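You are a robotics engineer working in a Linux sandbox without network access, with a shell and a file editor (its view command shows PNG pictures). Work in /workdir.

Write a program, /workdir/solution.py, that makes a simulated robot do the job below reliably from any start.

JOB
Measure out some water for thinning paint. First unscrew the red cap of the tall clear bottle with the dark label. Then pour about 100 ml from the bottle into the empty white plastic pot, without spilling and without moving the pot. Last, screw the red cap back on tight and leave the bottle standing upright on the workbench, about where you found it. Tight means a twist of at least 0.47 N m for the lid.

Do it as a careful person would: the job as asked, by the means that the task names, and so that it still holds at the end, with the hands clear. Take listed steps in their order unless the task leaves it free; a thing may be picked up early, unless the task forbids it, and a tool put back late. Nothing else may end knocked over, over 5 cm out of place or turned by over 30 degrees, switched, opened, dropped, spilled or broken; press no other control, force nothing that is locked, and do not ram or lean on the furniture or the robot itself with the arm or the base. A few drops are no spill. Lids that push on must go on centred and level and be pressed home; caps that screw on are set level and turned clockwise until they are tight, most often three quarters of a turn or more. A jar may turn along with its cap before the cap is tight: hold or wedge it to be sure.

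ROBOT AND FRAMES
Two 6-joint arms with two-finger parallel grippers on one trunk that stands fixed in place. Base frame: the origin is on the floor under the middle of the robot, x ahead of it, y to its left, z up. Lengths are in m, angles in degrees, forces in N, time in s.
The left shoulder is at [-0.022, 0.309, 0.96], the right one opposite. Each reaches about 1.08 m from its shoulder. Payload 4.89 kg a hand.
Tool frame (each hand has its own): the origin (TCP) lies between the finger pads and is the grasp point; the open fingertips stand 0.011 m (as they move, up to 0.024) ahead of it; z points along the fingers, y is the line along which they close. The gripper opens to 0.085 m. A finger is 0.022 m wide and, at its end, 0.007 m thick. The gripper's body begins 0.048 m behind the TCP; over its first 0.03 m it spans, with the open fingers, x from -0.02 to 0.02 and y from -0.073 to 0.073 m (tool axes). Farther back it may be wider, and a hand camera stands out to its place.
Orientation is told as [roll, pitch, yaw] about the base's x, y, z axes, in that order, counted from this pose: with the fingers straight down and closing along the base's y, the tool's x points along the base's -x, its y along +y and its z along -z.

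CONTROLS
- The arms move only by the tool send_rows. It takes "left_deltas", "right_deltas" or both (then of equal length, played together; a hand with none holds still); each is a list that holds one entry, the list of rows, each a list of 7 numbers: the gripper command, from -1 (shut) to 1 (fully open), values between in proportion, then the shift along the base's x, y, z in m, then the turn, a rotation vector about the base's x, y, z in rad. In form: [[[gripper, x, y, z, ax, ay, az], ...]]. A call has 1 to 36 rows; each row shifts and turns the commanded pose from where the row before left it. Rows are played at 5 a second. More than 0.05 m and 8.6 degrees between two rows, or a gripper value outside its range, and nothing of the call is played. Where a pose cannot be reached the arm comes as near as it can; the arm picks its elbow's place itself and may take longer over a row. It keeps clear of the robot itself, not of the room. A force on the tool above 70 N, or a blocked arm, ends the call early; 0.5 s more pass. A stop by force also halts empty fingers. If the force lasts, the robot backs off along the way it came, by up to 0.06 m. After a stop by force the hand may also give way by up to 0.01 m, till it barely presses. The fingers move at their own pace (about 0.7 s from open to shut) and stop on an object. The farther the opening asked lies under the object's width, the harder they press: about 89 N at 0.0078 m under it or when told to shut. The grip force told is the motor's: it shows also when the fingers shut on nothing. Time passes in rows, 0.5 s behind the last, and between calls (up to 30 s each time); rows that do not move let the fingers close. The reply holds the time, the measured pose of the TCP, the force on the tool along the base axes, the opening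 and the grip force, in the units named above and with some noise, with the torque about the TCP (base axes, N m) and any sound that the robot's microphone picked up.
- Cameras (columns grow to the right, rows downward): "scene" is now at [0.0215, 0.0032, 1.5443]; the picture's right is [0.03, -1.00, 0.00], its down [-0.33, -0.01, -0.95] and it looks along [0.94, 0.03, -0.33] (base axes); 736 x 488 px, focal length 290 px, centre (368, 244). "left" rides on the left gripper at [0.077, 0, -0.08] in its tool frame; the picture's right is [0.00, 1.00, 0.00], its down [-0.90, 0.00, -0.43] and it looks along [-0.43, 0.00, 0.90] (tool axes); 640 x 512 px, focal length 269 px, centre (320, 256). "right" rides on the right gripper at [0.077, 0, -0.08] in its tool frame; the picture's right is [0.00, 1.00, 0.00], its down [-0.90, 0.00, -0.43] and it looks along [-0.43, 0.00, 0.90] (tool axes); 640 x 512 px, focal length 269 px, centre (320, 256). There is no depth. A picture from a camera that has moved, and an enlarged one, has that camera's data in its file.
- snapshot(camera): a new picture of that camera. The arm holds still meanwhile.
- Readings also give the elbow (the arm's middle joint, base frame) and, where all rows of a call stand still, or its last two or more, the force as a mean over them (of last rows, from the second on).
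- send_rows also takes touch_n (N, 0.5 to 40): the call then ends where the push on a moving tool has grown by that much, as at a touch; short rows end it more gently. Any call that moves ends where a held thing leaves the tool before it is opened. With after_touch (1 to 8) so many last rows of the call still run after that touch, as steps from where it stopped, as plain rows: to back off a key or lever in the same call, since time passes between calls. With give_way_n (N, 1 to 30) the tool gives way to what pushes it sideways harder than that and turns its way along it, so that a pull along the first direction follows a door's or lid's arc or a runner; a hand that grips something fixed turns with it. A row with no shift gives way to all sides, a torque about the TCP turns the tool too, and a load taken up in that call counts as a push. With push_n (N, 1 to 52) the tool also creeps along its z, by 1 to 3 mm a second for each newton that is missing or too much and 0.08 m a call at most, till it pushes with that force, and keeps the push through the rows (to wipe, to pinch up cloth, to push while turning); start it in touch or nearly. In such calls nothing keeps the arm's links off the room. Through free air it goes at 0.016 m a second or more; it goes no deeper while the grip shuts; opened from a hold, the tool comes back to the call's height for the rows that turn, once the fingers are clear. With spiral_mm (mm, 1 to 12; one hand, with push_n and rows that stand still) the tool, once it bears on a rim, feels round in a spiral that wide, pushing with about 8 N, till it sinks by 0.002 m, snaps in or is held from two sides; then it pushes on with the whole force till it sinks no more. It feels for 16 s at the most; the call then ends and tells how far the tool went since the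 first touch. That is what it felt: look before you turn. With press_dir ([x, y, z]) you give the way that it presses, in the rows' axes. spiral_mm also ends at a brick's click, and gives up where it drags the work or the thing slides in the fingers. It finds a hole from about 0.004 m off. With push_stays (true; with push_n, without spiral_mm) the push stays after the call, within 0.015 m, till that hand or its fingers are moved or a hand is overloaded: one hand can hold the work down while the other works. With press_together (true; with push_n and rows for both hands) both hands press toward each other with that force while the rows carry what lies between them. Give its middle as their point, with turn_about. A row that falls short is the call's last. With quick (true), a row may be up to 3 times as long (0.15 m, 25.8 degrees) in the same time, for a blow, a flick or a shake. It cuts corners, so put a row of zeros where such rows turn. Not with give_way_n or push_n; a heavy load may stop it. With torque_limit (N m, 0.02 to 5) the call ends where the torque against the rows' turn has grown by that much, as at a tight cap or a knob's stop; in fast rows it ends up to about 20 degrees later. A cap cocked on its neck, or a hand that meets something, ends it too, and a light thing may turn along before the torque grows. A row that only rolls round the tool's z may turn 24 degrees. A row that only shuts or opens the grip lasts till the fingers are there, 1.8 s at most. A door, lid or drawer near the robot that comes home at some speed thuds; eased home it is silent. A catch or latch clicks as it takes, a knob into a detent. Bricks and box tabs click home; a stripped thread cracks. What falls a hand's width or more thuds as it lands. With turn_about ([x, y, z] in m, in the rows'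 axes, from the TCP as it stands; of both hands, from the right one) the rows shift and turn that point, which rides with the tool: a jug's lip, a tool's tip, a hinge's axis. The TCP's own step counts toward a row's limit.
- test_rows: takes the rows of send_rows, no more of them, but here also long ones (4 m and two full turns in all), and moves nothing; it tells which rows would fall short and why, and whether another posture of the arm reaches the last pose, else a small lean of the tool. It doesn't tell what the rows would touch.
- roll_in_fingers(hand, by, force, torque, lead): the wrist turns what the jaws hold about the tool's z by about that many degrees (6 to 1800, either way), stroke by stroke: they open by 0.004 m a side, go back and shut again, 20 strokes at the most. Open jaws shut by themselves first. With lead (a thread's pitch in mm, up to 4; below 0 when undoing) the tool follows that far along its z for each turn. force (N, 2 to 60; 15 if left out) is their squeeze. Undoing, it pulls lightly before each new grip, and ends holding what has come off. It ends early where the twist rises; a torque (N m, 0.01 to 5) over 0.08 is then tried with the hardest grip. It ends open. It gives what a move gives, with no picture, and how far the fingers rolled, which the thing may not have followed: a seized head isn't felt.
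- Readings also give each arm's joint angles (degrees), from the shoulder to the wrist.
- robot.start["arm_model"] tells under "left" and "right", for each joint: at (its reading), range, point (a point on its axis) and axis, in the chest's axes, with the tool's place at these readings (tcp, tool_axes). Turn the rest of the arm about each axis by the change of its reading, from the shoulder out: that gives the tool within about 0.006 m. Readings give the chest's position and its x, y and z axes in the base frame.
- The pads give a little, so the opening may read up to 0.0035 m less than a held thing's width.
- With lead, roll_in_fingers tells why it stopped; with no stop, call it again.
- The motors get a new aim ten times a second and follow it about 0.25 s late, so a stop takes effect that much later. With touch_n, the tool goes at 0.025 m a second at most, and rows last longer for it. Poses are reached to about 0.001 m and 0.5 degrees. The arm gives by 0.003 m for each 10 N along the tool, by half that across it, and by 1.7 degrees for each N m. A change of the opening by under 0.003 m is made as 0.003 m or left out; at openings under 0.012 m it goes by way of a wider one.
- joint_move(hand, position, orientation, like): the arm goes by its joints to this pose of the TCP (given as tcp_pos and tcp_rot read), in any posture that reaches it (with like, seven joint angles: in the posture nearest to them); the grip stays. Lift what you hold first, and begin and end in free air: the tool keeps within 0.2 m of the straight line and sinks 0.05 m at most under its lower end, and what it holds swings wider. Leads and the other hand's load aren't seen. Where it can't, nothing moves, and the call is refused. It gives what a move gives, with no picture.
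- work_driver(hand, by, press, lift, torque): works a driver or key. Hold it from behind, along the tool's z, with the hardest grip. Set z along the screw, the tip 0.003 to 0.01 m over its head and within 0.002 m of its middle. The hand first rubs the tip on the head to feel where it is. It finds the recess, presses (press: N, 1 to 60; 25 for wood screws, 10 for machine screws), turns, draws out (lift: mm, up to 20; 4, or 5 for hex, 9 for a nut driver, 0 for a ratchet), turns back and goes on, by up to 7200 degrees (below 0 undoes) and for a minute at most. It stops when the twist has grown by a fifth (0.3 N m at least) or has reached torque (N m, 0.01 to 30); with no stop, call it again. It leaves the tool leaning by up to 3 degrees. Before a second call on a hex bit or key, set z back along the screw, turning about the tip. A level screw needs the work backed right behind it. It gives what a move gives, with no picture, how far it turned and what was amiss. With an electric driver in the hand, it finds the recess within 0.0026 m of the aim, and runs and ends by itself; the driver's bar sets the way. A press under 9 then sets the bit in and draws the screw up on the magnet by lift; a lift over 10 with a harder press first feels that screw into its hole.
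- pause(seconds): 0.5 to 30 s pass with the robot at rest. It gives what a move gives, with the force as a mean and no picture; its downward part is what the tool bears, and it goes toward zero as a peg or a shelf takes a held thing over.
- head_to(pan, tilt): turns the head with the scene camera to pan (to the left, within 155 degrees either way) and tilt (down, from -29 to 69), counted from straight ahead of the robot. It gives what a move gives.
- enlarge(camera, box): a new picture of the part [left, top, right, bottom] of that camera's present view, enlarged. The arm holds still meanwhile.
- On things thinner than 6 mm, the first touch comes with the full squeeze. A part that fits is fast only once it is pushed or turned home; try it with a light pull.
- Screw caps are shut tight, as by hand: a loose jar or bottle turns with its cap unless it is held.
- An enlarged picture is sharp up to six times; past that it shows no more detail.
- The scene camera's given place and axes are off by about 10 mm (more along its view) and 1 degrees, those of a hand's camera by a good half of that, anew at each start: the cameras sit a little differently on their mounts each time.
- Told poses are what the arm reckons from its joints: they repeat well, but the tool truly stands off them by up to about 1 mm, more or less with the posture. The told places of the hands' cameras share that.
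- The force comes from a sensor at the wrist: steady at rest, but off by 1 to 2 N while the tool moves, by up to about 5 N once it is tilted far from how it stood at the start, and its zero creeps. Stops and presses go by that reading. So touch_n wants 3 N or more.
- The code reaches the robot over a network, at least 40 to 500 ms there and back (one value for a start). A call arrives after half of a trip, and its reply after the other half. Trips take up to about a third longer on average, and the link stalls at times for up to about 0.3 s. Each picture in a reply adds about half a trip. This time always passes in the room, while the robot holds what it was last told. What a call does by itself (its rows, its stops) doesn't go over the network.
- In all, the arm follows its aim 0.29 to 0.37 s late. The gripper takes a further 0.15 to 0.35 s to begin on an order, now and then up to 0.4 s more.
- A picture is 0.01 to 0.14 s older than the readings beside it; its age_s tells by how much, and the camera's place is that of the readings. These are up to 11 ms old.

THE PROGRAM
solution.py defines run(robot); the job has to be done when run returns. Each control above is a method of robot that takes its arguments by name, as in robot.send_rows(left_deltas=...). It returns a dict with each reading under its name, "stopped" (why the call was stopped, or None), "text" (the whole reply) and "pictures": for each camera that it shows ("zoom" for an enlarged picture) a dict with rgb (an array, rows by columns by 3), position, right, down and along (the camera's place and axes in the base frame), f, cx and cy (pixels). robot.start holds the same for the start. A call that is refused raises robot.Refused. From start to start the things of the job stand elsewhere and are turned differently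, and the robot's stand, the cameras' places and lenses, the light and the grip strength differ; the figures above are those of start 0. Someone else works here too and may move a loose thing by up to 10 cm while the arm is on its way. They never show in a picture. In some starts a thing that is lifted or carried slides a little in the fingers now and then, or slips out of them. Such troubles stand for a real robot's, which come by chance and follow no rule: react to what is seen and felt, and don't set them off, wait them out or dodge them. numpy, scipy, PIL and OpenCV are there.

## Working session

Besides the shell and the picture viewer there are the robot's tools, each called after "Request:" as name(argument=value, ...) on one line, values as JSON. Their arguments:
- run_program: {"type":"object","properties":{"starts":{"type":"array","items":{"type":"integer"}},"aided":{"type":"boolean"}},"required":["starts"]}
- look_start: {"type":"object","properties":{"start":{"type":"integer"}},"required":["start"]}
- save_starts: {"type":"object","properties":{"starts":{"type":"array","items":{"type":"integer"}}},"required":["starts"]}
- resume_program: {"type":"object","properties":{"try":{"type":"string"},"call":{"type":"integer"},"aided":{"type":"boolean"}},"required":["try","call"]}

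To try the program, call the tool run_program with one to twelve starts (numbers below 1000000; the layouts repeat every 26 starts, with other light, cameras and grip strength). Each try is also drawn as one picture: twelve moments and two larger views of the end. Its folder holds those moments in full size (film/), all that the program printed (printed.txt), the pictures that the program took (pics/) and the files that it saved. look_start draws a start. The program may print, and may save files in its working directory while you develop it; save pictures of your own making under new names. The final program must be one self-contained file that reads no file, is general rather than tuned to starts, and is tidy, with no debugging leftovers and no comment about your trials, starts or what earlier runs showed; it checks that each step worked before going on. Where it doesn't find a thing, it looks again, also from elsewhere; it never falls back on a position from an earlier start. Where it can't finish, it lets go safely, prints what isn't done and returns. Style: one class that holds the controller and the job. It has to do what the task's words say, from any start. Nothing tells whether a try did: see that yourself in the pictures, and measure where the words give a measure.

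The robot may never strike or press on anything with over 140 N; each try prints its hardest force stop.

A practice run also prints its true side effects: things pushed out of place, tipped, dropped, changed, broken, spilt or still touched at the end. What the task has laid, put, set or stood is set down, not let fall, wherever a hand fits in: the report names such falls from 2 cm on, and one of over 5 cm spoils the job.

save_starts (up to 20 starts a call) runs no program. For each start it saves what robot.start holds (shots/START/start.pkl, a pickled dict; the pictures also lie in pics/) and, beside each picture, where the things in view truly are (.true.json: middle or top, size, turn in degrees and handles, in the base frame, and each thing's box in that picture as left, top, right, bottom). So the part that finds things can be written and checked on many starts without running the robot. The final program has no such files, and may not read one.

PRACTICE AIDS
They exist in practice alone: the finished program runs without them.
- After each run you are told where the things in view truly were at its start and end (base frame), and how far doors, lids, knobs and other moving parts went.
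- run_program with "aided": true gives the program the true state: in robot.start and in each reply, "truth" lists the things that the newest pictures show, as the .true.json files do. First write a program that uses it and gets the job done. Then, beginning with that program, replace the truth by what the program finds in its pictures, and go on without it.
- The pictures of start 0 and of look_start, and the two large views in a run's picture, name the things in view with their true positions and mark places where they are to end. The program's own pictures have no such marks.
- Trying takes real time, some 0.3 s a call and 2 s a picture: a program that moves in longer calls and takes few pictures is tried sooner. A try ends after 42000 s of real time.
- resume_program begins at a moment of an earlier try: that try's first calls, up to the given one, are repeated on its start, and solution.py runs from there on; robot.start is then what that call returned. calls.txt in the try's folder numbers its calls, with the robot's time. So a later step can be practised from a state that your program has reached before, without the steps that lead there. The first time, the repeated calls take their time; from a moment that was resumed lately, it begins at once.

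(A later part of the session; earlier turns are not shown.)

Request:
run_program(starts=[3,4,5,6,7,8,9,10,11,12,13,15], aided=true)

```text
start 3: the program ran to its end; ended at 242 s after 89 calls; force stops 0; side effects: none; picture: runs/007_start3/film.png
truly, at the start (base frame, m): deionised water bottle middle [0.862, -0.536, 1.031], turned 4.0 degrees; mixing pot middle [0.844, 0.033, 0.953], turned -20.0 degrees
truly, at the end (base frame, m): deionised water bottle middle [0.841, -0.225, 1.031], turned 10.0 degrees; mixing pot middle [0.844, 0.033, 0.953], turned -20.0 degrees; lid middle [0.841, -0.225, 1.146], turned -174.0 degrees; battery pack middle [1.001, -0.22, 0.936], turned -90.0 degrees; fixings drawer middle [0.928, -0.09, 0.77], slid to 0.0 (shut 0.0, open 0.34); driver trigger middle [1.117, -0.257, 0.936], slid to -0.0 (shut 0.0, open 0.008); cordless driver middle [1.099, -0.244, 0.936], turned -90.0 degrees
truly, parts that move: tools drawer slides from 0 (shut) to 340 (open) mm: 0 at the start, 0 to 0 on the way, 0 at the end; driver chuck turns from 0 (shut) to 360 (open) degrees: -0 at the start, -0 to -0 on the way, -0 at the end; driver trigger slides from 0 (shut) to 8 (open) mm: -0 at the start, -0 to -0 on the way, -0 at the end; first screw slides from 0 (shut) to 18 (open) mm: 0 at the start, 0 to 0 on the way, 0 at the end; second screw slides from 0 (shut) to 18 (open) mm: 0 at the start, 0 to 0 on the way, 0 at the end; fixings drawer slides from 0 (shut) to 340 (open) mm: 0 at the start, 0 to 0 on the way, 0 at the end
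1, -7.3] | lid@r [-1, 0, 15] t1 y-91 w0.034 g54 F[-0.1, 0.5, 1.1] | mix [0.844, 0.033, 0.953] t0 y-20 ["stopped in row 12 (right hand): the force on the tool changed by as much as was asked; the commanded pose now lies on the row's line, as far along as the tool got"]
   seat [0.57, -0.099, 1.1955] [ 0.5698 -0.0992  1.1975]
 184.3   284 send_ spiral   dei@l [-16, 1, -1] t4 y-5 w0.0704 g36 F[1.32, -3.17, -13.36] | lid@r [0, 0, 15] t1 y-90 w0.034 g54 F[-0.92, 0.33, 7.88] | mix [0.844, 0.033, 0.953] t0 y-20 ['the right tool went since the first touch: [-0.0009, -0.0052, 0.0]']
ht_tcp_pos: [0.569, -0.1041, 1.1936]
right_tcp_rot: [-0.1, 0.0, 90.8]
right_ft_force: [2.9, 2.7, 8.1]
right_mean force: [-0.92, 0.33, 7.88]
right_ft_torque: [0.01, -0.01, -0.02]
right_gripper_width: 0.034
right_grip_force: 54.0
right_joint angles: [18.9, 13.1, 0.0, 67.9, 81.1, 90.0, -71.9]
right_elbow: [0.1489, -0.3819, 1.3741]
right joints allow a turn about the tool's z of: [240.0, -100.0]
the right tool went since the first touch: [-0.0009, -0.0052, 0.0]
chest position: [0.0001, 0.0001, 0.96]
chest axes: [[1.0, 0.0, -0.0001], [0.0, 1.0, 0.0], [0.0001, 0.0, 1.0]]
head pan, tilt: [-7.9, 32.0]
roll_in_fingers stopped: the twist at the wrist rose to the torque asked for
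 225.6   369 roll_ screw    dei@l [-16, 0, -4] t1 y-6 w0.0704 g35 F[0.87, -3.06, -6.01] | lid@r [-1, 0, 16] t1 y171 w0.05 g0 F[0.13, 0.52, 0.35] | mix [0.844, 0.033, 0.953] t0 y-20 ['fingers rolled: 447.0', 'strokes: 5', 'stopped: the twist at the wrist rose to the torque asked for']
 227.9   374 send_ screw    dei@l [-16, 0, -4] t1 y-6 w0.0704 g35 F[0.6, -2.7, -5.9] | lid@r [1, -1, 76] t1 y171 w0.0848 g0 F[0.0, 0.4, 0.2] | mix [0.844, 0.033, 0.953] t0 y-20 
 231.4   380 send_ screw    dei@l [-16, 0, -4] t1 y-5 w0.0704 g35 F[0.4, -3.2, -5.2] | lid [0.569, -0.098, 1.162] t1 y171 | mix [0.844, 0.033, 0.953] t0 y-20 
 235.0   386 send_ put      dei@l [-16, 1, -5] t1 y9 w0.0704 g36 F[0.3, -3.4, -6.3] | lid [0.844, -0.227, 1.153] t1 y-174 | mix [0.844, 0.033, 0.953] t0 y-20 
 236.5   389 send_ put      dei@l [-16, 0, -4] t0 y10 w0.0704 g36 F[-2.4, -2.0, 14.5] | lid [0.841, -0.225, 1.146] t0 y-174 | mix [0.844, 0.033, 0.953] t0 y-20 
 239.5   393 send_ put      dei@l [-17, 0, -4] t0 y10 w0.0848 g0 F[0.74, -2.89, -1.04] | lid [0.841, -0.225, 1.146] t0 y-174 | mix [0.844, 0.033, 0.953] t0 y-20 
 241.4   395 send_ put      dei [0.841, -0.225, 1.031] t0 y10 | lid [0.841, -0.225, 1.146] t0 y-174 | mix [0.844, 0.033, 0.953] t0 y-20

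start 4: the program ran to its end; ended at 172 s after 71 calls; force stops 0; side effects: none; picture: runs/007_start4/film.png
truly, at the start (base frame, m): deionised water bottle middle [0.986, 0.028, 1.031], turned -123.0 degrees; mixing pot middle [0.932, 0.177, 0.953], turned 19.0 degrees
truly, at the end (base frame, m): deionised water bottle middle [0.991, 0.027, 1.031], turned -121.0 degrees; mixing pot middle [0.932, 0.177, 0.953], turned 19.0 degrees; lid middle [0.991, 0.027, 1.146], turned -120.0 degrees; battery pack middle [1.101, -0.12, 0.936], turned -90.0 degrees; fixings drawer middle [1.028, 0.01, 0.77], slid to 0.0 (shut 0.0, open 0.34); battery pack middle [1.255, 0.192, 1.017], turned 8.0 degrees; cordless driver middle [1.2, -0.144, 0.936], turned -90.0 degrees; driver trigger middle [1.217, -0.156, 0.936], slid to -0.0 (shut 0.0, open 0.008)
truly, parts that move: fixings drawer slides from 0 (shut) to 340 (open) mm: 0 at the start, 0 to 0 on the way, 0 at the end; driver trigger slides from 0 (shut) to 8 (open) mm: -0 at the start, -0 to -0 on the way, -0 at the end; sander switch slides from 0 (shut) to 14 (open) mm: -0 at the start, -0 to -0 on the way, -0 at the end; driver chuck turns from 0 (shut) to 360 (open) degrees: -0 at the start, -0 to -0 on the way, -0 at the end; abrasives drawer slides from 0 (shut) to 340 (open) mm: 0 at the start, 0 to 0 on the way, 0 at the end
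t [0.5734, -0.1036, 1.2049] [ 0.5731 -0.103   1.1966]
send_rows stopped: stopped in row 5 (right hand): it sank and bears again, or is held from two sides; the commanded pose is now the measured one
 130.0   225 send_ spiral   dei@l [-4, 0, 4] t1 y-156 w0.0707 g34 F[-1.29, 2.28, -13.9] | lid@r [0, 1, 13] t1 y116 w0.0337 g40 F[-0.87, -0.48, 7.36] | mix [0.932, 0.177, 0.953] t0 y19 ['the right tool went since the first touch: [-0.003, 0.0022, -0.0137]', 'stopped in row 5 (right hand): it sank and bears again, or is held from two sides; the commanded pose is now the measured one']
-0.48, 7.36]
right_ft_torque: [0.09, -0.06, -0.01]
right_gripper_width: 0.0337
right_grip_force: 40.3
right_joint angles: [19.4, 13.3, 0.0, 68.5, 82.1, 90.8, -70.7]
right_elbow: [0.15, -0.3811, 1.3739]
right joints allow a turn about the tool's z of: [240.0, -100.0]
the right tool went since the first touch: [-0.003, 0.0022, -0.0137]
chest position: [0.0003, -0.0, 0.9601]
chest axes: [[1.0, 0.0, -0.0001], [0.0, 1.0, 0.0], [0.0001, 0.0, 1.0]]
head pan, tilt: [-8.0, 32.0]
stopped in row 5 (right hand): it sank and bears again, or is held from two sides; the commanded pose is now the measured one
roll_in_fingers stopped: the twist at the wrist rose to the torque asked for
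 158.6   287 roll_ screw    dei@l [-3, 0, 4] t1 y-156 w0.0707 g34 F[-1.88, 2.2, -6.6] | lid@r [0, 1, 13] t1 y-155 w0.0508 g0 F[-0.02, -0.13, 0.56] | mix [0.932, 0.177, 0.953] t0 y19 ['fingers rolled: 249.0', 'strokes: 4', 'stopped: the twist at the wrist rose to the torque asked for']
 160.3   291 send_ screw    dei@l [-3, 0, 4] t1 y-156 w0.0707 g34 F[-1.6, 2.4, -6.5] | lid@r [2, 1, 73] t1 y-155 w0.0848 g0 F[-0.1, -0.1, -0.2] | mix [0.932, 0.177, 0.953] t0 y19 
 163.3   296 send_ screw    dei@l [-3, 0, 4] t1 y-156 w0.0707 g34 F[-1.3, 1.8, -6.6] | lid [0.571, -0.101, 1.171] t1 y-155 | mix [0.932, 0.177, 0.953] t0 y19 
 167.7   305 send_ put      dei@l [-4, 0, 3] t1 y-121 w0.0707 g34 F[-1.2, 1.7, -8.0] | lid [0.987, 0.028, 1.165] t1 y-120 | mix [0.932, 0.177, 0.953] t0 y19 
 168.9   307 send_ put      dei@l [-4, 0, 3] t1 y-121 w0.0707 g34 F[-0.6, 1.8, -6.0] | lid [0.988, 0.028, 1.146] t1 y-120 | mix [0.932, 0.177, 0.953] t0 y19 
 170.3   309 send_ put      dei@l [-5, -1, 5] t0 y-121 w0.0851 g0 F[-0.5, 1.53, -2.58] | lid [0.991, 0.027, 1.146] t0 y-120 | mix [0.932, 0.177, 0.953] t0 y19 
 171.9   310 send_ put      dei [0.991, 0.027, 1.031] t0 y-121 | lid [0.991, 0.027, 1.146] t0 y-120 | mix [0.932, 0.177, 0.953] t0 y19

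start 5: the program ran to its end; ended at 177 s after 71 calls; force stops 0; side effects: none; picture: runs/007_start5/film.png
truly, at the start (base frame, m): deionised water bottle middle [0.886, -0.14, 1.031], turned -23.0 degrees; mixing pot middle [0.884, 0.211, 0.953], turned 157.0 degrees
truly, at the end (base frame, m): deionised water bottle middle [0.886, -0.139, 1.031], turned -10.0 degrees; mixing pot middle [0.884, 0.211, 0.953], turned 157.0 degrees; lid middle [0.886, -0.139, 1.145], turned -177.0 degrees; battery pack middle [1.101, -0.07, 0.936], turned -90.0 degrees; fixings drawer middle [1.028, 0.06, 0.77], slid to 0.0 (shut 0.0, open 0.34); driver trigger middle [1.217, -0.107, 0.936], slid to -0.0 (shut 0.0, open 0.008)
truly, parts that move: fixings drawer slides from 0 (shut) to 340 (open) mm: 0 at the start, 0 to 0 on the way, 0 at the end; driver trigger slides from 0 (shut) to 8 (open) mm: -0 at the start, -0 to -0 on the way, -0 at the end; driver chuck turns from 0 (shut) to 360 (open) degrees: -0 at the start, -0 to -0 on the way, -0 at the end; second screw slides from 0 (shut) to 18 (open) mm: 0 at the start, 0 to 0 on the way, 0 at the end
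 12] t1 y-138 w0.0339 g53 F[-0.5, 0.2, 0.1] | mix [0.884, 0.211, 0.953] t0 y157 ["stopped in row 10 (right hand): the force on the tool changed by as much as was asked; the commanded pose now lies on the row's line, as far along as the tool got"]
   seat [0.5696, -0.0993, 1.1981] [ 0.5699 -0.0993  1.1925]
 123.6   210 send_ spiral   dei@l [-10, 0, -2] t3 y-35 w0.0699 g35 F[0.38, -1.15, -10.48] | lid@r [-1, 0, 12] t1 y-138 w0.0339 g53 F[-1.04, -0.35, 7.66] | mix [0.884, 0.211, 0.953] t0 y157 ['the right tool went since the first touch: [-0.0027, -0.0037, 0.0003]']
_tcp_pos: [0.5667, -0.1028, 1.1957]
right_tcp_rot: [-0.4, -0.1, 89.9]
right_ft_force: [4.1, 1.1, 8.5]
right_mean force: [-1.04, -0.35, 7.66]
right_ft_torque: [0.18, -0.15, -0.06]
right_gripper_width: 0.0339
right_grip_force: 52.9
right_joint angles: [19.1, 12.7, 0.0, 68.1, 81.3, 90.1, -70.8]
right_elbow: [0.146, -0.3828, 1.375]
right joints allow a turn about the tool's z of: [240.0, -100.0]
the right tool went since the first touch: [-0.0027, -0.0037, 0.0003]
chest position: [0.0, 0.0001, 0.96]
chest axes: [[1.0, 0.0, -0.0001], [0.0, 1.0, 0.0], [0.0001, 0.0, 1.0]]
head pan, tilt: [-8.1, 32.0]
roll_in_fingers stopped: the twist at the wrist rose to the torque asked for
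 163.9   295 roll_ screw    dei@l [-10, 0, -4] t1 y-36 w0.0699 g35 F[-0.07, -1.48, -2.94] | lid@r [0, 0, 12] t1 y158 w0.0507 g0 F[-0.16, 0.02, -0.1] | mix [0.884, 0.211, 0.953] t0 y157 ['fingers rolled: 402.0', 'strokes: 5', 'stopped: the twist at the wrist rose to the torque asked for']
 165.5   298 send_ screw    dei@l [-11, 0, -4] t1 y-36 w0.0699 g35 F[-0.2, -1.7, -2.8] | lid@r [0, -1, 71] t1 y158 w0.0852 g0 F[0.3, 0.1, 0.0] | mix [0.884, 0.211, 0.953] t0 y157 
 168.4   304 send_ screw    dei@l [-11, 0, -5] t1 y-36 w0.0699 g35 F[-0.5, -1.6, -3.0] | lid [0.567, -0.096, 1.167] t1 y158 | mix [0.884, 0.211, 0.953] t0 y157 
 171.7   310 send_ put      dei@l [-15, 0, -5] t2 y-10 w0.0699 g34 F[-0.3, -0.7, -2.4] | lid [0.879, -0.137, 1.153] t2 y-177 | mix [0.884, 0.211, 0.953] t0 y157 
 172.8   313 send_ put      dei@l [-15, 0, -4] t1 y-10 w0.0699 g34 F[1.4, -0.1, 16.8] | lid [0.88, -0.137, 1.146] t1 y-177 | mix [0.884, 0.211, 0.953] t0 y157 
 175.0   317 send_ put      dei@l [-16, 0, -1] t0 y-10 w0.0852 g0 F[-0.75, 0.16, 2.46] | lid [0.886, -0.139, 1.145] t0 y-177 | mix [0.884, 0.211, 0.953] t0 y157 
 176.8   318 send_ put      dei [0.886, -0.139, 1.031] t0 y-10 | lid [0.886, -0.139, 1.145] t0 y-177 | mix [0.884, 0.211, 0.953] t0 y157

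start 6: the program ran to its end; ended at 204 s after 89 calls; force stops 0; side effects: spirit/cap is still touched; picture: runs/007_start6/film.png
truly, at the start (base frame, m): deionised water bottle middle [0.915, -0.397, 1.031], turned -91.0 degrees; mixing pot middle [0.975, 0.06, 0.953], turned -123.0 degrees
truly, at the end (base frame, m): deionised water bottle middle [0.912, -0.136, 1.031], turned -70.0 degrees; mixing pot middle [0.975, 0.06, 0.953], turned -123.0 degrees; lid middle [0.755, -0.061, 1.046], turned 119.0 degrees; fixings drawer middle [1.078, -0.09, 0.77], slid to 0.0 (shut 0.0, open 0.34); battery pack middle [1.151, -0.22, 0.936], turned -90.0 degrees
truly, parts that move: driver trigger slides from 0 (shut) to 8 (open) mm: -0 at the start, -0 to -0 on the way, -0 at the end; driver chuck turns from 0 (shut) to 360 (open) degrees: -0 at the start, -0 to -0 on the way, -0 at the end; tools drawer slides from 0 (shut) to 340 (open) mm: 0 at the start, 0 to 0 on the way, 0 at the end; fixings drawer slides from 0 (shut) to 340 (open) mm: 0 at the start, 0 to 0 on the way, 0 at the end; abrasives drawer slides from 0 (shut) to 340 (open) mm: 0 at the start, 0 to 0 on the way, 0 at the end
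t3 y-94 w0.0705 g33 F[0.9, 1.1, -5.6] | lid@r [-1, 0, 7] t1 y168 w0.0335 g53 F[-0.8, 0.3, 0.9] | mix [0.975, 0.06, 0.953] t0 y-123 ["stopped in row 12 (right hand): the force on the tool changed by as much as was asked; the commanded pose now lies on the row's line, as far along as the tool got"]
   seat [0.5732, -0.1016, 1.1925] [ 0.5732 -0.101   1.1943]
 168.3   286 send_ spiral   dei@l [-17, -1, 2] t6 y-95 w0.0705 g33 F[0.97, 0.03, -13.28] | lid@r [-1, 0, 7] t0 y166 w0.0335 g52 F[-0.53, 0.85, 8.45] | mix [0.975, 0.06, 0.953] t0 y-123 ['the right tool went since the first touch: [-0.0045, -0.0012, -0.0006]']
t_tcp_pos: [0.5687, -0.1026, 1.189]
right_tcp_rot: [0.5, -0.2, 88.0]
right_ft_force: [2.7, -0.1, 8.5]
right_mean force: [-0.53, 0.85, 8.45]
right_ft_torque: [-0.03, 0.12, 0.01]
right_gripper_width: 0.0335
right_grip_force: 52.3
right_joint angles: [18.9, 13.3, 0.0, 68.1, 81.1, 89.7, -69.1]
right_elbow: [0.1511, -0.3821, 1.374]
right joints allow a turn about the tool's z of: [240.0, -100.0]
the right tool went since the first touch: [-0.0045, -0.0012, -0.0006]
chest position: [0.0001, 0.0, 0.96]
chest axes: [[1.0, 0.0, -0.0001], [0.0, 1.0, 0.0], [0.0001, 0.0, 1.0]]
head pan, tilt: [-8.1, 32.1]
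roll_in_fingers stopped: the grip shut on nothing
 188.8   326 roll_ screw    dei@l [-20, -1, 0] t3 y-95 w0.0705 g33 F[0.13, 0.93, -5.54] | lid@r [37, -28, 110] t151 y96 w0.0 g71 F[-0.26, 0.0, 0.75] | mix [0.975, 0.06, 0.953] t0 y-123 ['fingers rolled: 220.0', 'strokes: 2', 'stopped: the grip shut on nothing']
 190.5   330 send_ screw    dei@l [-20, -1, 0] t3 y-95 w0.0705 g33 F[-0.1, 0.9, -5.6] | lid@r [35, -28, 170] t151 y96 w0.0856 g0 F[-0.1, 0.1, 0.8] | mix [0.975, 0.06, 0.953] t0 y-123 
 194.0   337 send_ screw    dei@l [-20, -1, 0] t3 y-95 w0.0705 g33 F[-0.3, 0.7, -5.0] | lid [0.537, -0.055, 1.091] t151 y96 | mix [0.975, 0.06, 0.953] t0 y-123 
 197.8   344 send_ put      dei@l [-21, -1, 0] t3 y-70 w0.0705 g33 F[0.7, 1.1, -5.9] | lid [0.864, -0.112, 1.081] t163 y119 | mix [0.975, 0.06, 0.953] t0 y-123 
 198.9   346 send_ put      dei@l [-21, -1, 0] t2 y-70 w0.0707 g33 F[-2.9, 2.7, 21.6] | lid [0.862, -0.111, 1.079] t163 y120 | mix [0.975, 0.06, 0.953] t0 y-123 
 202.4   352 send_ put      dei@l [-21, -1, -4] t0 y-70 w0.0853 g0 F[0.29, 1.03, -0.7] | lid [0.863, -0.11, 1.079] t163 y119 | mix [0.975, 0.06, 0.953] t0 y-123 
 204.1   354 send_ put      dei [0.912, -0.136, 1.031] t0 y-70 | lid [0.755, -0.061, 1.045] t163 y119 | mix [0.975, 0.06, 0.953] t0 y-123

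start 7: the program ran to its end; ended at 159 s after 71 calls; force stops 0; side effects: none; picture: runs/007_start7/film.png
truly, at the start (base frame, m): deionised water bottle middle [0.832, -0.236, 1.031], turned -93.0 degrees; mixing pot middle [0.843, 0.223, 0.953], turned 174.0 degrees; lid middle [0.832, -0.236, 1.145], turned -93.0 degrees
truly, at the end (base frame, m): deionised water bottle middle [0.831, -0.236, 1.031], turned -105.0 degrees; mixing pot middle [0.843, 0.223, 0.953], turned 174.0 degrees; lid middle [0.831, -0.236, 1.146], turned -94.0 degrees; battery pack middle [1.051, -0.07, 0.936], turned -90.0 degrees; fixings drawer middle [0.978, 0.06, 0.77], slid to 0.0 (shut 0.0, open 0.34); driver trigger middle [1.167, -0.107, 0.936], slid to -0.0 (shut 0.0, open 0.008)
truly, parts that move: fixings drawer slides from 0 (shut) to 340 (open) mm: 0 at the start, 0 to 0 on the way, 0 at the end; driver trigger slides from 0 (shut) to 8 (open) mm: -0 at the start, -0 to -0 on the way, -0 at the end; driver chuck turns from 0 (shut) to 360 (open) degrees: -0 at the start, -0 to -0 on the way, -0 at the end; tools drawer slides from 0 (shut) to 340 (open) mm: 0 at the start, 0 to 0 on the way, 0 at the end; abrasives drawer slides from 0 (shut) to 340 (open) mm: 0 at the start, 0 to 0 on the way, 0 at the end; first screw slides from 0 (shut) to 18 (open) mm: 0 at the start, 0 to 0 on the way, 0 at the end
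9, -0.1031, 1.2045] [ 0.5706 -0.103   1.1967]
send_rows stopped: stopped in row 5 (right hand): it sank and bears again, or is held from two sides; the commanded pose is now the measured one
 117.3   190 send_ spiral   dei@l [-6, 1, 2] t1 y-108 w0.0724 g39 F[2.15, -1.94, -12.23] | lid@r [0, 0, 13] t1 y167 w0.0341 g36 F[-0.2, 0.02, 6.48] | mix [0.843, 0.223, 0.953] t0 y174 ['the right tool went since the first touch: [0.0012, 0.0022, -0.0149]', 'stopped in row 5 (right hand): it sank and bears again, or is held from two sides; the commanded pose is now the measured one']
0.02, 6.48]
right_ft_torque: [-0.09, -0.03, -0.04]
right_gripper_width: 0.0341
right_grip_force: 35.8
right_joint angles: [19.2, 13.8, 0.0, 67.9, 81.5, 90.3, -71.0]
right_elbow: [0.1529, -0.3801, 1.3731]
right joints allow a turn about the tool's z of: [240.0, -100.0]
the right tool went since the first touch: [0.0012, 0.0022, -0.0149]
chest position: [0.0001, -0.0, 0.96]
chest axes: [[1.0, 0.0, -0.0001], [0.0, 1.0, 0.0], [0.0001, 0.0, 1.0]]
head pan, tilt: [-8.1, 32.0]
stopped in row 5 (right hand): it sank and bears again, or is held from two sides; the commanded pose is now the measured one
roll_in_fingers stopped: the twist at the wrist rose to the torque asked for
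 146.9   247 roll_ screw    dei@l [-6, 1, 0] t1 y-120 w0.0716 g34 F[1.88, -2.41, -5.99] | lid@r [0, 0, 14] t1 y-110 w0.0501 g0 F[-0.11, 0.28, -0.11] | mix [0.843, 0.223, 0.953] t0 y174 ['fingers rolled: 271.0', 'strokes: 4', 'stopped: the twist at the wrist rose to the torque asked for']
 148.4   250 send_ screw    dei@l [-6, 1, 0] t1 y-120 w0.0716 g34 F[2.1, -2.5, -6.3] | lid@r [0, 0, 74] t1 y-110 w0.0852 g0 F[0.0, 0.3, -0.5] | mix [0.843, 0.223, 0.953] t0 y174 
 151.5   255 send_ screw    dei@l [-6, 0, 0] t1 y-120 w0.0716 g34 F[1.7, -2.1, -6.2] | lid [0.572, -0.102, 1.17] t1 y-109 | mix [0.843, 0.223, 0.953] t0 y174 
 154.7   261 send_ put      dei@l [-5, 1, 0] t1 y-105 w0.0716 g34 F[1.8, -2.6, -6.6] | lid [0.832, -0.237, 1.163] t1 y-95 | mix [0.843, 0.223, 0.953] t0 y174 
 155.8   263 send_ put      dei@l [-5, 1, 0] t1 y-105 w0.0716 g34 F[2.5, -2.7, -2.8] | lid [0.833, -0.238, 1.146] t1 y-94 | mix [0.843, 0.223, 0.953] t0 y174 
 157.2   265 send_ put      dei@l [-5, 0, -1] t0 y-105 w0.0852 g0 F[2.11, -2.35, -1.25] | lid [0.831, -0.236, 1.146] t0 y-94 | mix [0.843, 0.223, 0.953] t0 y174 
 158.9   266 send_ put      dei [0.831, -0.236, 1.031] t0 y-105 | lid [0.831, -0.236, 1.146] t0 y-94 | mix [0.843, 0.223, 0.953] t0 y174

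start 8: the program ran to its end; ended at 188 s after 89 calls; force stops 0; side effects: none; picture: runs/007_start8/film.png
truly, at the start (base frame, m): deionised water bottle middle [0.788, -0.365, 1.031], turned -48.0 degrees; mixing pot middle [0.831, 0.268, 0.953], turned -170.0 degrees; lid middle [0.788, -0.365, 1.145], turned -48.0 degrees
truly, at the end (base frame, m): deionised water bottle middle [0.83, 0.009, 1.031], turned -34.0 degrees; mixing pot middle [0.831, 0.268, 0.953], turned -170.0 degrees; lid middle [0.83, 0.009, 1.146], turned -28.0 degrees; battery pack middle [1.051, -0.07, 0.936], turned -90.0 degrees; fixings drawer middle [0.978, 0.06, 0.77], slid to 0.0 (shut 0.0, open 0.34)
truly, parts that move: tools drawer slides from 0 (shut) to 340 (open) mm: 0 at the start, 0 to 0 on the way, 0 at the end; fixings drawer slides from 0 (shut) to 340 (open) mm: 0 at the start, 0 to 0 on the way, 0 at the end; driver trigger slides from 0 (shut) to 8 (open) mm: -0 at the start, -0 to -0 on the way, -0 at the end; driver chuck turns from 0 (shut) to 360 (open) degrees: -0 at the start, -0 to -0 on the way, -0 at the end; abrasives drawer slides from 0 (shut) to 340 (open) mm: 0 at the start, 0 to 0 on the way, 0 at the end
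t [0.5713, -0.102, 1.2037] [ 0.5711 -0.102   1.1962]
send_rows stopped: stopped in row 5 (right hand): it sank and bears again, or is held from two sides; the commanded pose is now the measured one
 144.4   234 send_ spiral   dei@l [-5, 1, 2] t1 y-54 w0.0724 g33 F[-2.64, -0.55, -10.28] | lid@r [0, 0, 13] t1 y-142 w0.034 g34 F[0.07, -1.37, 6.56] | mix [0.831, 0.268, 0.953] t0 y-170 ['the right tool went since the first touch: [-0.0016, 0.0022, -0.015]', 'stopped in row 5 (right hand): it sank and bears again, or is held from two sides; the commanded pose is now the measured one']
-1.37, 6.56]
right_ft_torque: [0.16, -0.03, -0.02]
right_gripper_width: 0.034
right_grip_force: 34.1
right_joint angles: [19.6, 13.5, 0.0, 68.4, 81.9, 90.7, -70.1]
right_elbow: [0.151, -0.3801, 1.3731]
right joints allow a turn about the tool's z of: [240.0, -100.0]
the right tool went since the first touch: [-0.0016, 0.0022, -0.015]
chest position: [0.0001, -0.0, 0.9601]
chest axes: [[1.0, 0.0, -0.0001], [0.0, 1.0, 0.0], [0.0001, 0.0, 1.0]]
head pan, tilt: [-8.0, 32.0]
stopped in row 5 (right hand): it sank and bears again, or is held from two sides; the commanded pose is now the measured one
roll_in_fingers stopped: the twist at the wrist rose to the torque asked for
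 174.9   288 roll_ screw    dei@l [-6, 0, -1] t1 y-65 w0.0709 g22 F[-3.03, -1.08, -3.68] | lid@r [0, 1, 13] t1 y-58 w0.05 g0 F[0.46, -0.24, 0.11] | mix [0.831, 0.268, 0.953] t0 y-170 ['fingers rolled: 265.0', 'strokes: 4', 'stopped: the twist at the wrist rose to the torque asked for']
 176.5   291 send_ screw    dei@l [-6, 1, -1] t1 y-65 w0.0709 g22 F[-3.1, -0.6, -4.0] | lid@r [0, 0, 73] t1 y-58 w0.0851 g0 F[0.0, -1.2, 0.2] | mix [0.831, 0.268, 0.953] t0 y-170 
 179.4   296 send_ screw    dei@l [-6, 1, -2] t1 y-65 w0.0709 g22 F[-3.3, -1.1, -3.9] | lid [0.569, -0.1, 1.17] t1 y-58 | mix [0.831, 0.268, 0.953] t0 y-170 
 182.6   302 send_ put      dei@l [-5, 1, -1] t1 y-34 w0.0709 g22 F[-3.4, -1.4, -4.1] | lid [0.832, 0.008, 1.164] t1 y-28 | mix [0.831, 0.268, 0.953] t0 y-170 
 183.8   304 send_ put      dei@l [-5, 0, -1] t1 y-34 w0.0709 g22 F[-3.6, -0.7, 0.8] | lid [0.832, 0.008, 1.146] t1 y-28 | mix [0.831, 0.268, 0.953] t0 y-170 
 186.5   308 send_ put      dei@l [-6, 0, -2] t0 y-34 w0.0851 g0 F[-3.21, -1.2, 0.9] | lid [0.83, 0.009, 1.146] t0 y-28 | mix [0.831, 0.268, 0.953] t0 y-170 
 188.3   310 send_ put      dei [0.83, 0.009, 1.031] t0 y-34 | lid [0.83, 0.009, 1.146] t0 y-28 | mix [0.831, 0.268, 0.953] t0 y-170

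start 9: the program ran to its end; ended at 142 s after 70 calls; force stops 0; side effects: none; picture: runs/007_start9/film.png
truly, at the start (base frame, m): deionised water bottle middle [0.743, -0.192, 1.031], turned 7.0 degrees; mixing pot middle [0.808, 0.011, 0.953], turned -110.0 degrees; lid middle [0.743, -0.192, 1.145], turned 7.0 degrees
truly, at the end (base frame, m): deionised water bottle middle [0.743, -0.191, 1.031], turned 14.0 degrees; mixing pot middle [0.808, 0.011, 0.953], turned -110.0 degrees; lid middle [0.743, -0.191, 1.145], turned 15.0 degrees; battery pack middle [1.001, -0.22, 0.936], turned -90.0 degrees; fixings drawer middle [0.928, -0.09, 0.77], slid to 0.0 (shut 0.0, open 0.34)
truly, parts that move: fixings drawer slides from 0 (shut) to 340 (open) mm: 0 at the start, 0 to 0 on the way, 0 at the end; driver trigger slides from 0 (shut) to 8 (open) mm: -0 at the start, -0 to -0 on the way, -0 at the end; driver chuck turns from 0 (shut) to 360 (open) degrees: -0 at the start, -0 to -0 on the way, -0 at the end; sander switch slides from 0 (shut) to 14 (open) mm: -0 at the start, -0 to -0 on the way, -0 at the end
6 w0.0345 g45 F[0.7, 0.8, -1.1] | mix [0.808, 0.011, 0.953] t0 y-110 
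  94.0   133 send_ back     dei@l [-5, 0, 1] t0 y-11 w0.0715 g40 F[0.8, 0.4, -6.6] | lid@r [-1, 0, 13] t0 y-16 w0.0345 g45 F[0.5, 0.1, -1.1] | mix [0.808, 0.011, 0.953] t0 y-110 
  97.2   141 send_ back     dei@l [-5, 0, 1] t0 y-11 w0.0715 g40 F[0.0, 0.2, -6.6] | lid@r [0, 0, 12] t1 y-98 w0.0345 g45 F[0.3, -0.2, -0.5] | mix [0.808, 0.011, 0.953] t0 y-110 
  98.3   144 send_ capon    dei@l [-5, 0, 1] t0 y-11 w0.0715 g40 F[0.4, 0.1, -6.3] | lid@r [-1, 1, 12] t1 y-98 w0.0345 g45 F[0.4, 0.1, 0.4] | mix [0.808, 0.011, 0.953] t0 y-110 
send_rows stopped: stopped in row 14 (right hand): the force on the tool changed by as much as was asked; the commanded pose now lies on the row's line, as far along as the tool got
 101.9   152 send_ capon    dei@l [-5, 0, 2] t1 y-11 w0.0715 g40 F[0.4, -1.3, -7.7] | lid@r [0, 0, 12] t1 y-98 w0.0345 g46 F[0.0, 0.2, 0.1] | mix [0.808, 0.011, 0.953] t0 y-110 ["stopped in row 14 (right hand): the force on the tool changed by as much as was asked; the commanded pose now lies on the row's line, as far along as the tool got"]
   seat [0.5713, -0.1001, 1.1882] [ 0.5718 -0.0994  1.1957]
roll_in_fingers stopped: the twist at the wrist rose to the torque asked for
 131.1   204 roll_ screw    dei@l [-4, 0, -1] t0 y-6 w0.0704 g33 F[0.62, -0.08, -6.23] | lid@r [1, 0, 12] t0 y-4 w0.0513 g0 F[0.5, -0.03, 0.23] | mix [0.808, 0.011, 0.953] t0 y-110 ['fingers rolled: 266.0', 'strokes: 4', 'stopped: the twist at the wrist rose to the torque asked for']
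 132.5   208 send_ screw    dei@l [-4, 0, -1] t0 y-6 w0.0704 g32 F[0.6, 0.1, -6.2] | lid@r [2, -1, 72] t0 y-4 w0.0851 g0 F[0.1, 0.5, -0.6] | mix [0.808, 0.011, 0.953] t0 y-110 
 135.4   213 send_ screw    dei@l [-4, 0, -1] t0 y-6 w0.0704 g32 F[0.5, -0.8, -6.6] | lid [0.571, -0.1, 1.173] t0 y-4 | mix [0.808, 0.011, 0.953] t0 y-110 
 137.8   218 send_ put      dei@l [-5, 0, -1] t0 y14 w0.0704 g33 F[1.1, -0.7, -6.7] | lid [0.742, -0.192, 1.164] t0 y15 | mix [0.808, 0.011, 0.953] t0 y-110 
 138.9   220 send_ put      dei@l [-4, -1, -1] t0 y14 w0.0704 g33 F[0.9, -1.1, -4.4] | lid [0.743, -0.192, 1.146] t0 y15 | mix [0.808, 0.011, 0.953] t0 y-110 
 140.4   222 send_ put      dei@l [-5, 0, -1] t0 y14 w0.0851 g0 F[1.17, -1.25, -1.82] | lid [0.743, -0.191, 1.145] t0 y15 | mix [0.808, 0.011, 0.953] t0 y-110 
 142.1   223 send_ put      dei [0.743, -0.191, 1.031] t0 y14 | lid [0.743, -0.191, 1.145] t0 y15 | mix [0.808, 0.011, 0.953] t0 y-110

start 10: the program ran to its end; ended at 189 s after 71 calls; force stops 0; side effects: none; picture: runs/007_start10/film.png
truly, at the start (base frame, m): deionised water bottle middle [0.953, 0.064, 1.031], turned 150.0 degrees; mixing pot middle [0.832, 0.221, 0.953], turned 133.0 degrees
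truly, at the end (base frame, m): deionised water bottle middle [0.947, 0.063, 1.031], turned 164.0 degrees; mixing pot middle [0.832, 0.221, 0.953], turned 133.0 degrees; lid middle [0.947, 0.063, 1.145], turned -26.0 degrees; battery pack middle [1.051, -0.02, 0.936], turned -90.0 degrees; fixings drawer middle [0.978, 0.11, 0.77], slid to 0.0 (shut 0.0, open 0.34); driver trigger middle [1.167, -0.057, 0.936], slid to -0.0 (shut 0.0, open 0.008); cordless driver middle [1.149, -0.044, 0.936], turned -90.0 degrees; driver chuck middle [1.208, -0.133, 0.936], turned to -0.0 degrees (shut 0.0, open 360.0); battery pack middle [1.205, 0.292, 1.017], turned 8.0 degrees
truly, parts that move: fixings drawer slides from 0 (shut) to 340 (open) mm: 0 at the start, 0 to 0 on the way, 0 at the end; driver trigger slides from 0 (shut) to 8 (open) mm: -0 at the start, -0 to -0 on the way, -0 at the end; driver chuck turns from 0 (shut) to 360 (open) degrees: -0 at the start, -0 to -0 on the way, -0 at the end; sander switch slides from 0 (shut) to 14 (open) mm: -0 at the start, -0 to -0 on the way, -0 at the end; first screw slides from 0 (shut) to 18 (open) mm: 0 at the start, 0 to 0 on the way, 0 at the end
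6 F[1.8, 1.4, -2.7] | lid@r [0, 0, 13] t1 y13 w0.034 g48 F[-0.2, 0.0, 0.5] | mix [0.832, 0.221, 0.953] t0 y133 ["stopped in row 10 (right hand): the force on the tool changed by as much as was asked; the commanded pose now lies on the row's line, as far along as the tool got"]
   seat [0.5728, -0.1016, 1.1987] [ 0.5723 -0.1017  1.194 ]
 132.3   221 send_ spiral   dei@l [-12, 0, 1] t4 y112 w0.0708 g34 F[2.02, 0.85, -10.54] | lid@r [0, -1, 13] t0 y13 w0.034 g48 F[0.24, 0.82, 7.65] | mix [0.832, 0.221, 0.953] t0 y133 ['the right tool went since the first touch: [-0.0046, -0.0025, 0.0006]']
ht_tcp_pos: [0.5683, -0.104, 1.1968]
right_tcp_rot: [-0.3, -0.1, 89.9]
right_ft_force: [2.8, 1.1, 8.6]
right_mean force: [0.24, 0.82, 7.65]
right_ft_torque: [0.19, -0.09, -0.02]
right_gripper_width: 0.034
right_grip_force: 47.6
right_joint angles: [18.9, 13.0, 0.0, 67.6, 80.9, 90.0, -71.0]
right_elbow: [0.1481, -0.3831, 1.374]
right joints allow a turn about the tool's z of: [240.0, -100.0]
the right tool went since the first touch: [-0.0046, -0.0025, 0.0006]
chest position: [-0.0, -0.0, 0.9599]
chest axes: [[1.0, 0.0, -0.0001], [0.0, 1.0, 0.0], [0.0001, 0.0, 1.0]]
head pan, tilt: [-8.1, 32.0]
roll_in_fingers stopped: the twist at the wrist rose to the torque asked for
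 173.7   302 roll_ screw    dei@l [-12, -1, -3] t1 y114 w0.07 g30 F[1.82, 1.01, -3.13] | lid@r [-2, 0, 13] t1 y-77 w0.0508 g0 F[0.16, 0.31, 0.12] | mix [0.832, 0.221, 0.953] t0 y133 ['fingers rolled: 446.0', 'strokes: 5', 'stopped: the twist at the wrist rose to the torque asked for']
 175.4   306 send_ screw    dei@l [-12, -1, -3] t1 y114 w0.07 g29 F[1.6, 0.9, -3.2] | lid@r [-2, -1, 73] t1 y-77 w0.0848 g0 F[0.3, 0.3, -0.2] | mix [0.832, 0.221, 0.953] t0 y133 
 178.4   312 send_ screw    dei@l [-12, -1, -3] t1 y114 w0.07 g30 F[2.0, 1.6, -2.8] | lid [0.57, -0.099, 1.166] t1 y-77 | mix [0.832, 0.221, 0.953] t0 y133 
 182.7   320 send_ put      dei@l [-12, -1, -3] t1 y164 w0.07 g30 F[1.4, 1.8, -0.7] | lid [0.953, 0.065, 1.158] t1 y-27 | mix [0.832, 0.221, 0.953] t0 y133 
 184.1   323 send_ put      dei@l [-12, 0, -2] t1 y164 w0.07 g31 F[-1.8, 3.1, 15.8] | lid [0.95, 0.064, 1.146] t1 y-26 | mix [0.832, 0.221, 0.953] t0 y133 
 186.6   327 send_ put      dei@l [-13, 0, -4] t0 y164 w0.0848 g0 F[1.59, 2.2, 4.35] | lid [0.947, 0.063, 1.145] t0 y-26 | mix [0.832, 0.221, 0.953] t0 y133 
 188.2   328 send_ put      dei [0.947, 0.063, 1.031] t0 y164 | lid [0.947, 0.063, 1.145] t0 y-26 | mix [0.832, 0.221, 0.953] t0 y133

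start 11: the program ran to its end; ended at 190 s after 71 calls; force stops 0; side effects: none; picture: runs/007_start11/film.png
truly, at the start (base frame, m): deionised water bottle middle [0.894, -0.08, 1.031], turned 70.0 degrees; mixing pot middle [0.93, 0.243, 0.953], turned 145.0 degrees
truly, at the end (base frame, m): deionised water bottle middle [0.892, -0.079, 1.031], turned 68.0 degrees; mixing pot middle [0.93, 0.243, 0.953], turned 145.0 degrees; lid middle [0.892, -0.079, 1.146], turned -148.0 degrees; battery pack middle [1.151, -0.07, 0.936], turned -90.0 degrees; fixings drawer middle [1.078, 0.06, 0.77], slid to 0.0 (shut 0.0, open 0.34)
truly, parts that move: fixings drawer slides from 0 (shut) to 340 (open) mm: 0 at the start, 0 to 0 on the way, 0 at the end; driver trigger slides from 0 (shut) to 8 (open) mm: -0 at the start, -0 to -0 on the way, -0 at the end; driver chuck turns from 0 (shut) to 360 (open) degrees: -0 at the start, -0 to -0 on the way, -0 at the end; abrasives drawer slides from 0 (shut) to 340 (open) mm: 0 at the start, 0 to 0 on the way, 0 at the end
F[0.5, -3.2, -7.7] | lid@r [0, 0, 13] t0 y-40 w0.034 g53 F[-0.2, 0.0, 0.8] | mix [0.93, 0.243, 0.953] t0 y145 ["stopped in row 8 (right hand): the force on the tool changed by as much as was asked; the commanded pose now lies on the row's line, as far along as the tool got"]
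   seat [0.5729, -0.1026, 1.2049] [ 0.5728 -0.1027  1.1949]
 133.7   224 send_ spiral   dei@l [-6, 0, 2] t2 y47 w0.072 g45 F[0.75, -3.1, -14.23] | lid@r [0, 0, 13] t0 y-39 w0.034 g53 F[-0.15, -0.34, 7.39] | mix [0.93, 0.243, 0.953] t0 y145 ['the right tool went since the first touch: [-0.0014, 0.0059, -0.0033]']
_pos: [0.5716, -0.0968, 1.1995]
right_tcp_rot: [-0.3, 0.0, 90.7]
right_ft_force: [-0.6, -0.9, -0.5]
right_mean force: [-0.15, -0.34, 7.39]
right_ft_torque: [-0.01, -0.02, -0.01]
right_gripper_width: 0.034
right_grip_force: 53.2
right_joint angles: [19.5, 14.0, 0.0, 65.9, 80.2, 90.1, -71.2]
right_elbow: [0.1548, -0.3787, 1.3719]
right joints allow a turn about the tool's z of: [240.0, -100.0]
the right tool went since the first touch: [-0.0014, 0.0059, -0.0033]
chest position: [0.0, 0.0001, 0.96]
chest axes: [[1.0, 0.0, -0.0001], [0.0, 1.0, 0.0], [0.0001, 0.0, 1.0]]
head pan, tilt: [-8.0, 32.0]
roll_in_fingers stopped: the twist at the wrist rose to the torque asked for
 175.7   304 roll_ screw    dei@l [-6, 0, 0] t1 y42 w0.0724 g49 F[0.6, -3.73, -6.81] | lid@r [1, 0, 23] t1 y-174 w0.05 g0 F[-0.07, 0.05, -0.37] | mix [0.93, 0.243, 0.953] t0 y145 ['fingers rolled: 475.0', 'strokes: 5', 'stopped: the twist at the wrist rose to the torque asked for']
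 177.4   308 send_ screw    dei@l [-6, 0, 0] t1 y42 w0.0724 g48 F[0.8, -3.4, -6.8] | lid@r [0, -1, 82] t1 y-174 w0.0852 g0 F[0.0, 0.0, -0.7] | mix [0.93, 0.243, 0.953] t0 y145 
 180.6   314 send_ screw    dei@l [-6, 0, 0] t1 y42 w0.0724 g48 F[0.6, -3.6, -6.7] | lid [0.571, -0.099, 1.173] t1 y-174 | mix [0.93, 0.243, 0.953] t0 y145 
 184.0   320 send_ put      dei@l [-5, 0, -1] t1 y67 w0.0724 g49 F[-1.2, -1.8, -8.7] | lid [0.894, -0.079, 1.165] t1 y-149 | mix [0.93, 0.243, 0.953] t0 y145 
 185.4   322 send_ put      dei@l [-5, 0, -1] t1 y68 w0.0724 g49 F[-1.3, -1.1, -3.2] | lid [0.895, -0.079, 1.146] t1 y-148 | mix [0.93, 0.243, 0.953] t0 y145 
 187.7   327 send_ put      dei@l [-6, 0, -2] t0 y68 w0.0852 g0 F[-0.79, -1.47, -3.81] | lid [0.892, -0.079, 1.146] t0 y-148 | mix [0.93, 0.243, 0.953] t0 y145 
 189.4   328 send_ put      dei [0.892, -0.079, 1.031] t0 y68 | lid [0.892, -0.079, 1.146] t0 y-148 | mix [0.93, 0.243, 0.953] t0 y145

start 12: the program ran to its end; ended at 176 s after 88 calls; force stops 0; side effects: spirit/cap on the floor; picture: runs/007_start12/film.png
truly, at the start (base frame, m): deionised water bottle middle [1.04, -0.262, 1.031], turned 109.0 degrees; mixing pot middle [0.896, 0.164, 0.953], turned 73.0 degrees
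truly, at the end (base frame, m): deionised water bottle middle [0.891, -0.092, 1.031], turned 111.0 degrees; mixing pot middle [0.896, 0.164, 0.953], turned 73.0 degrees; fixings drawer middle [1.028, -0.04, 0.77], slid to 0.0 (shut 0.0, open 0.34); battery pack middle [1.101, -0.17, 0.936], turned -90.0 degrees
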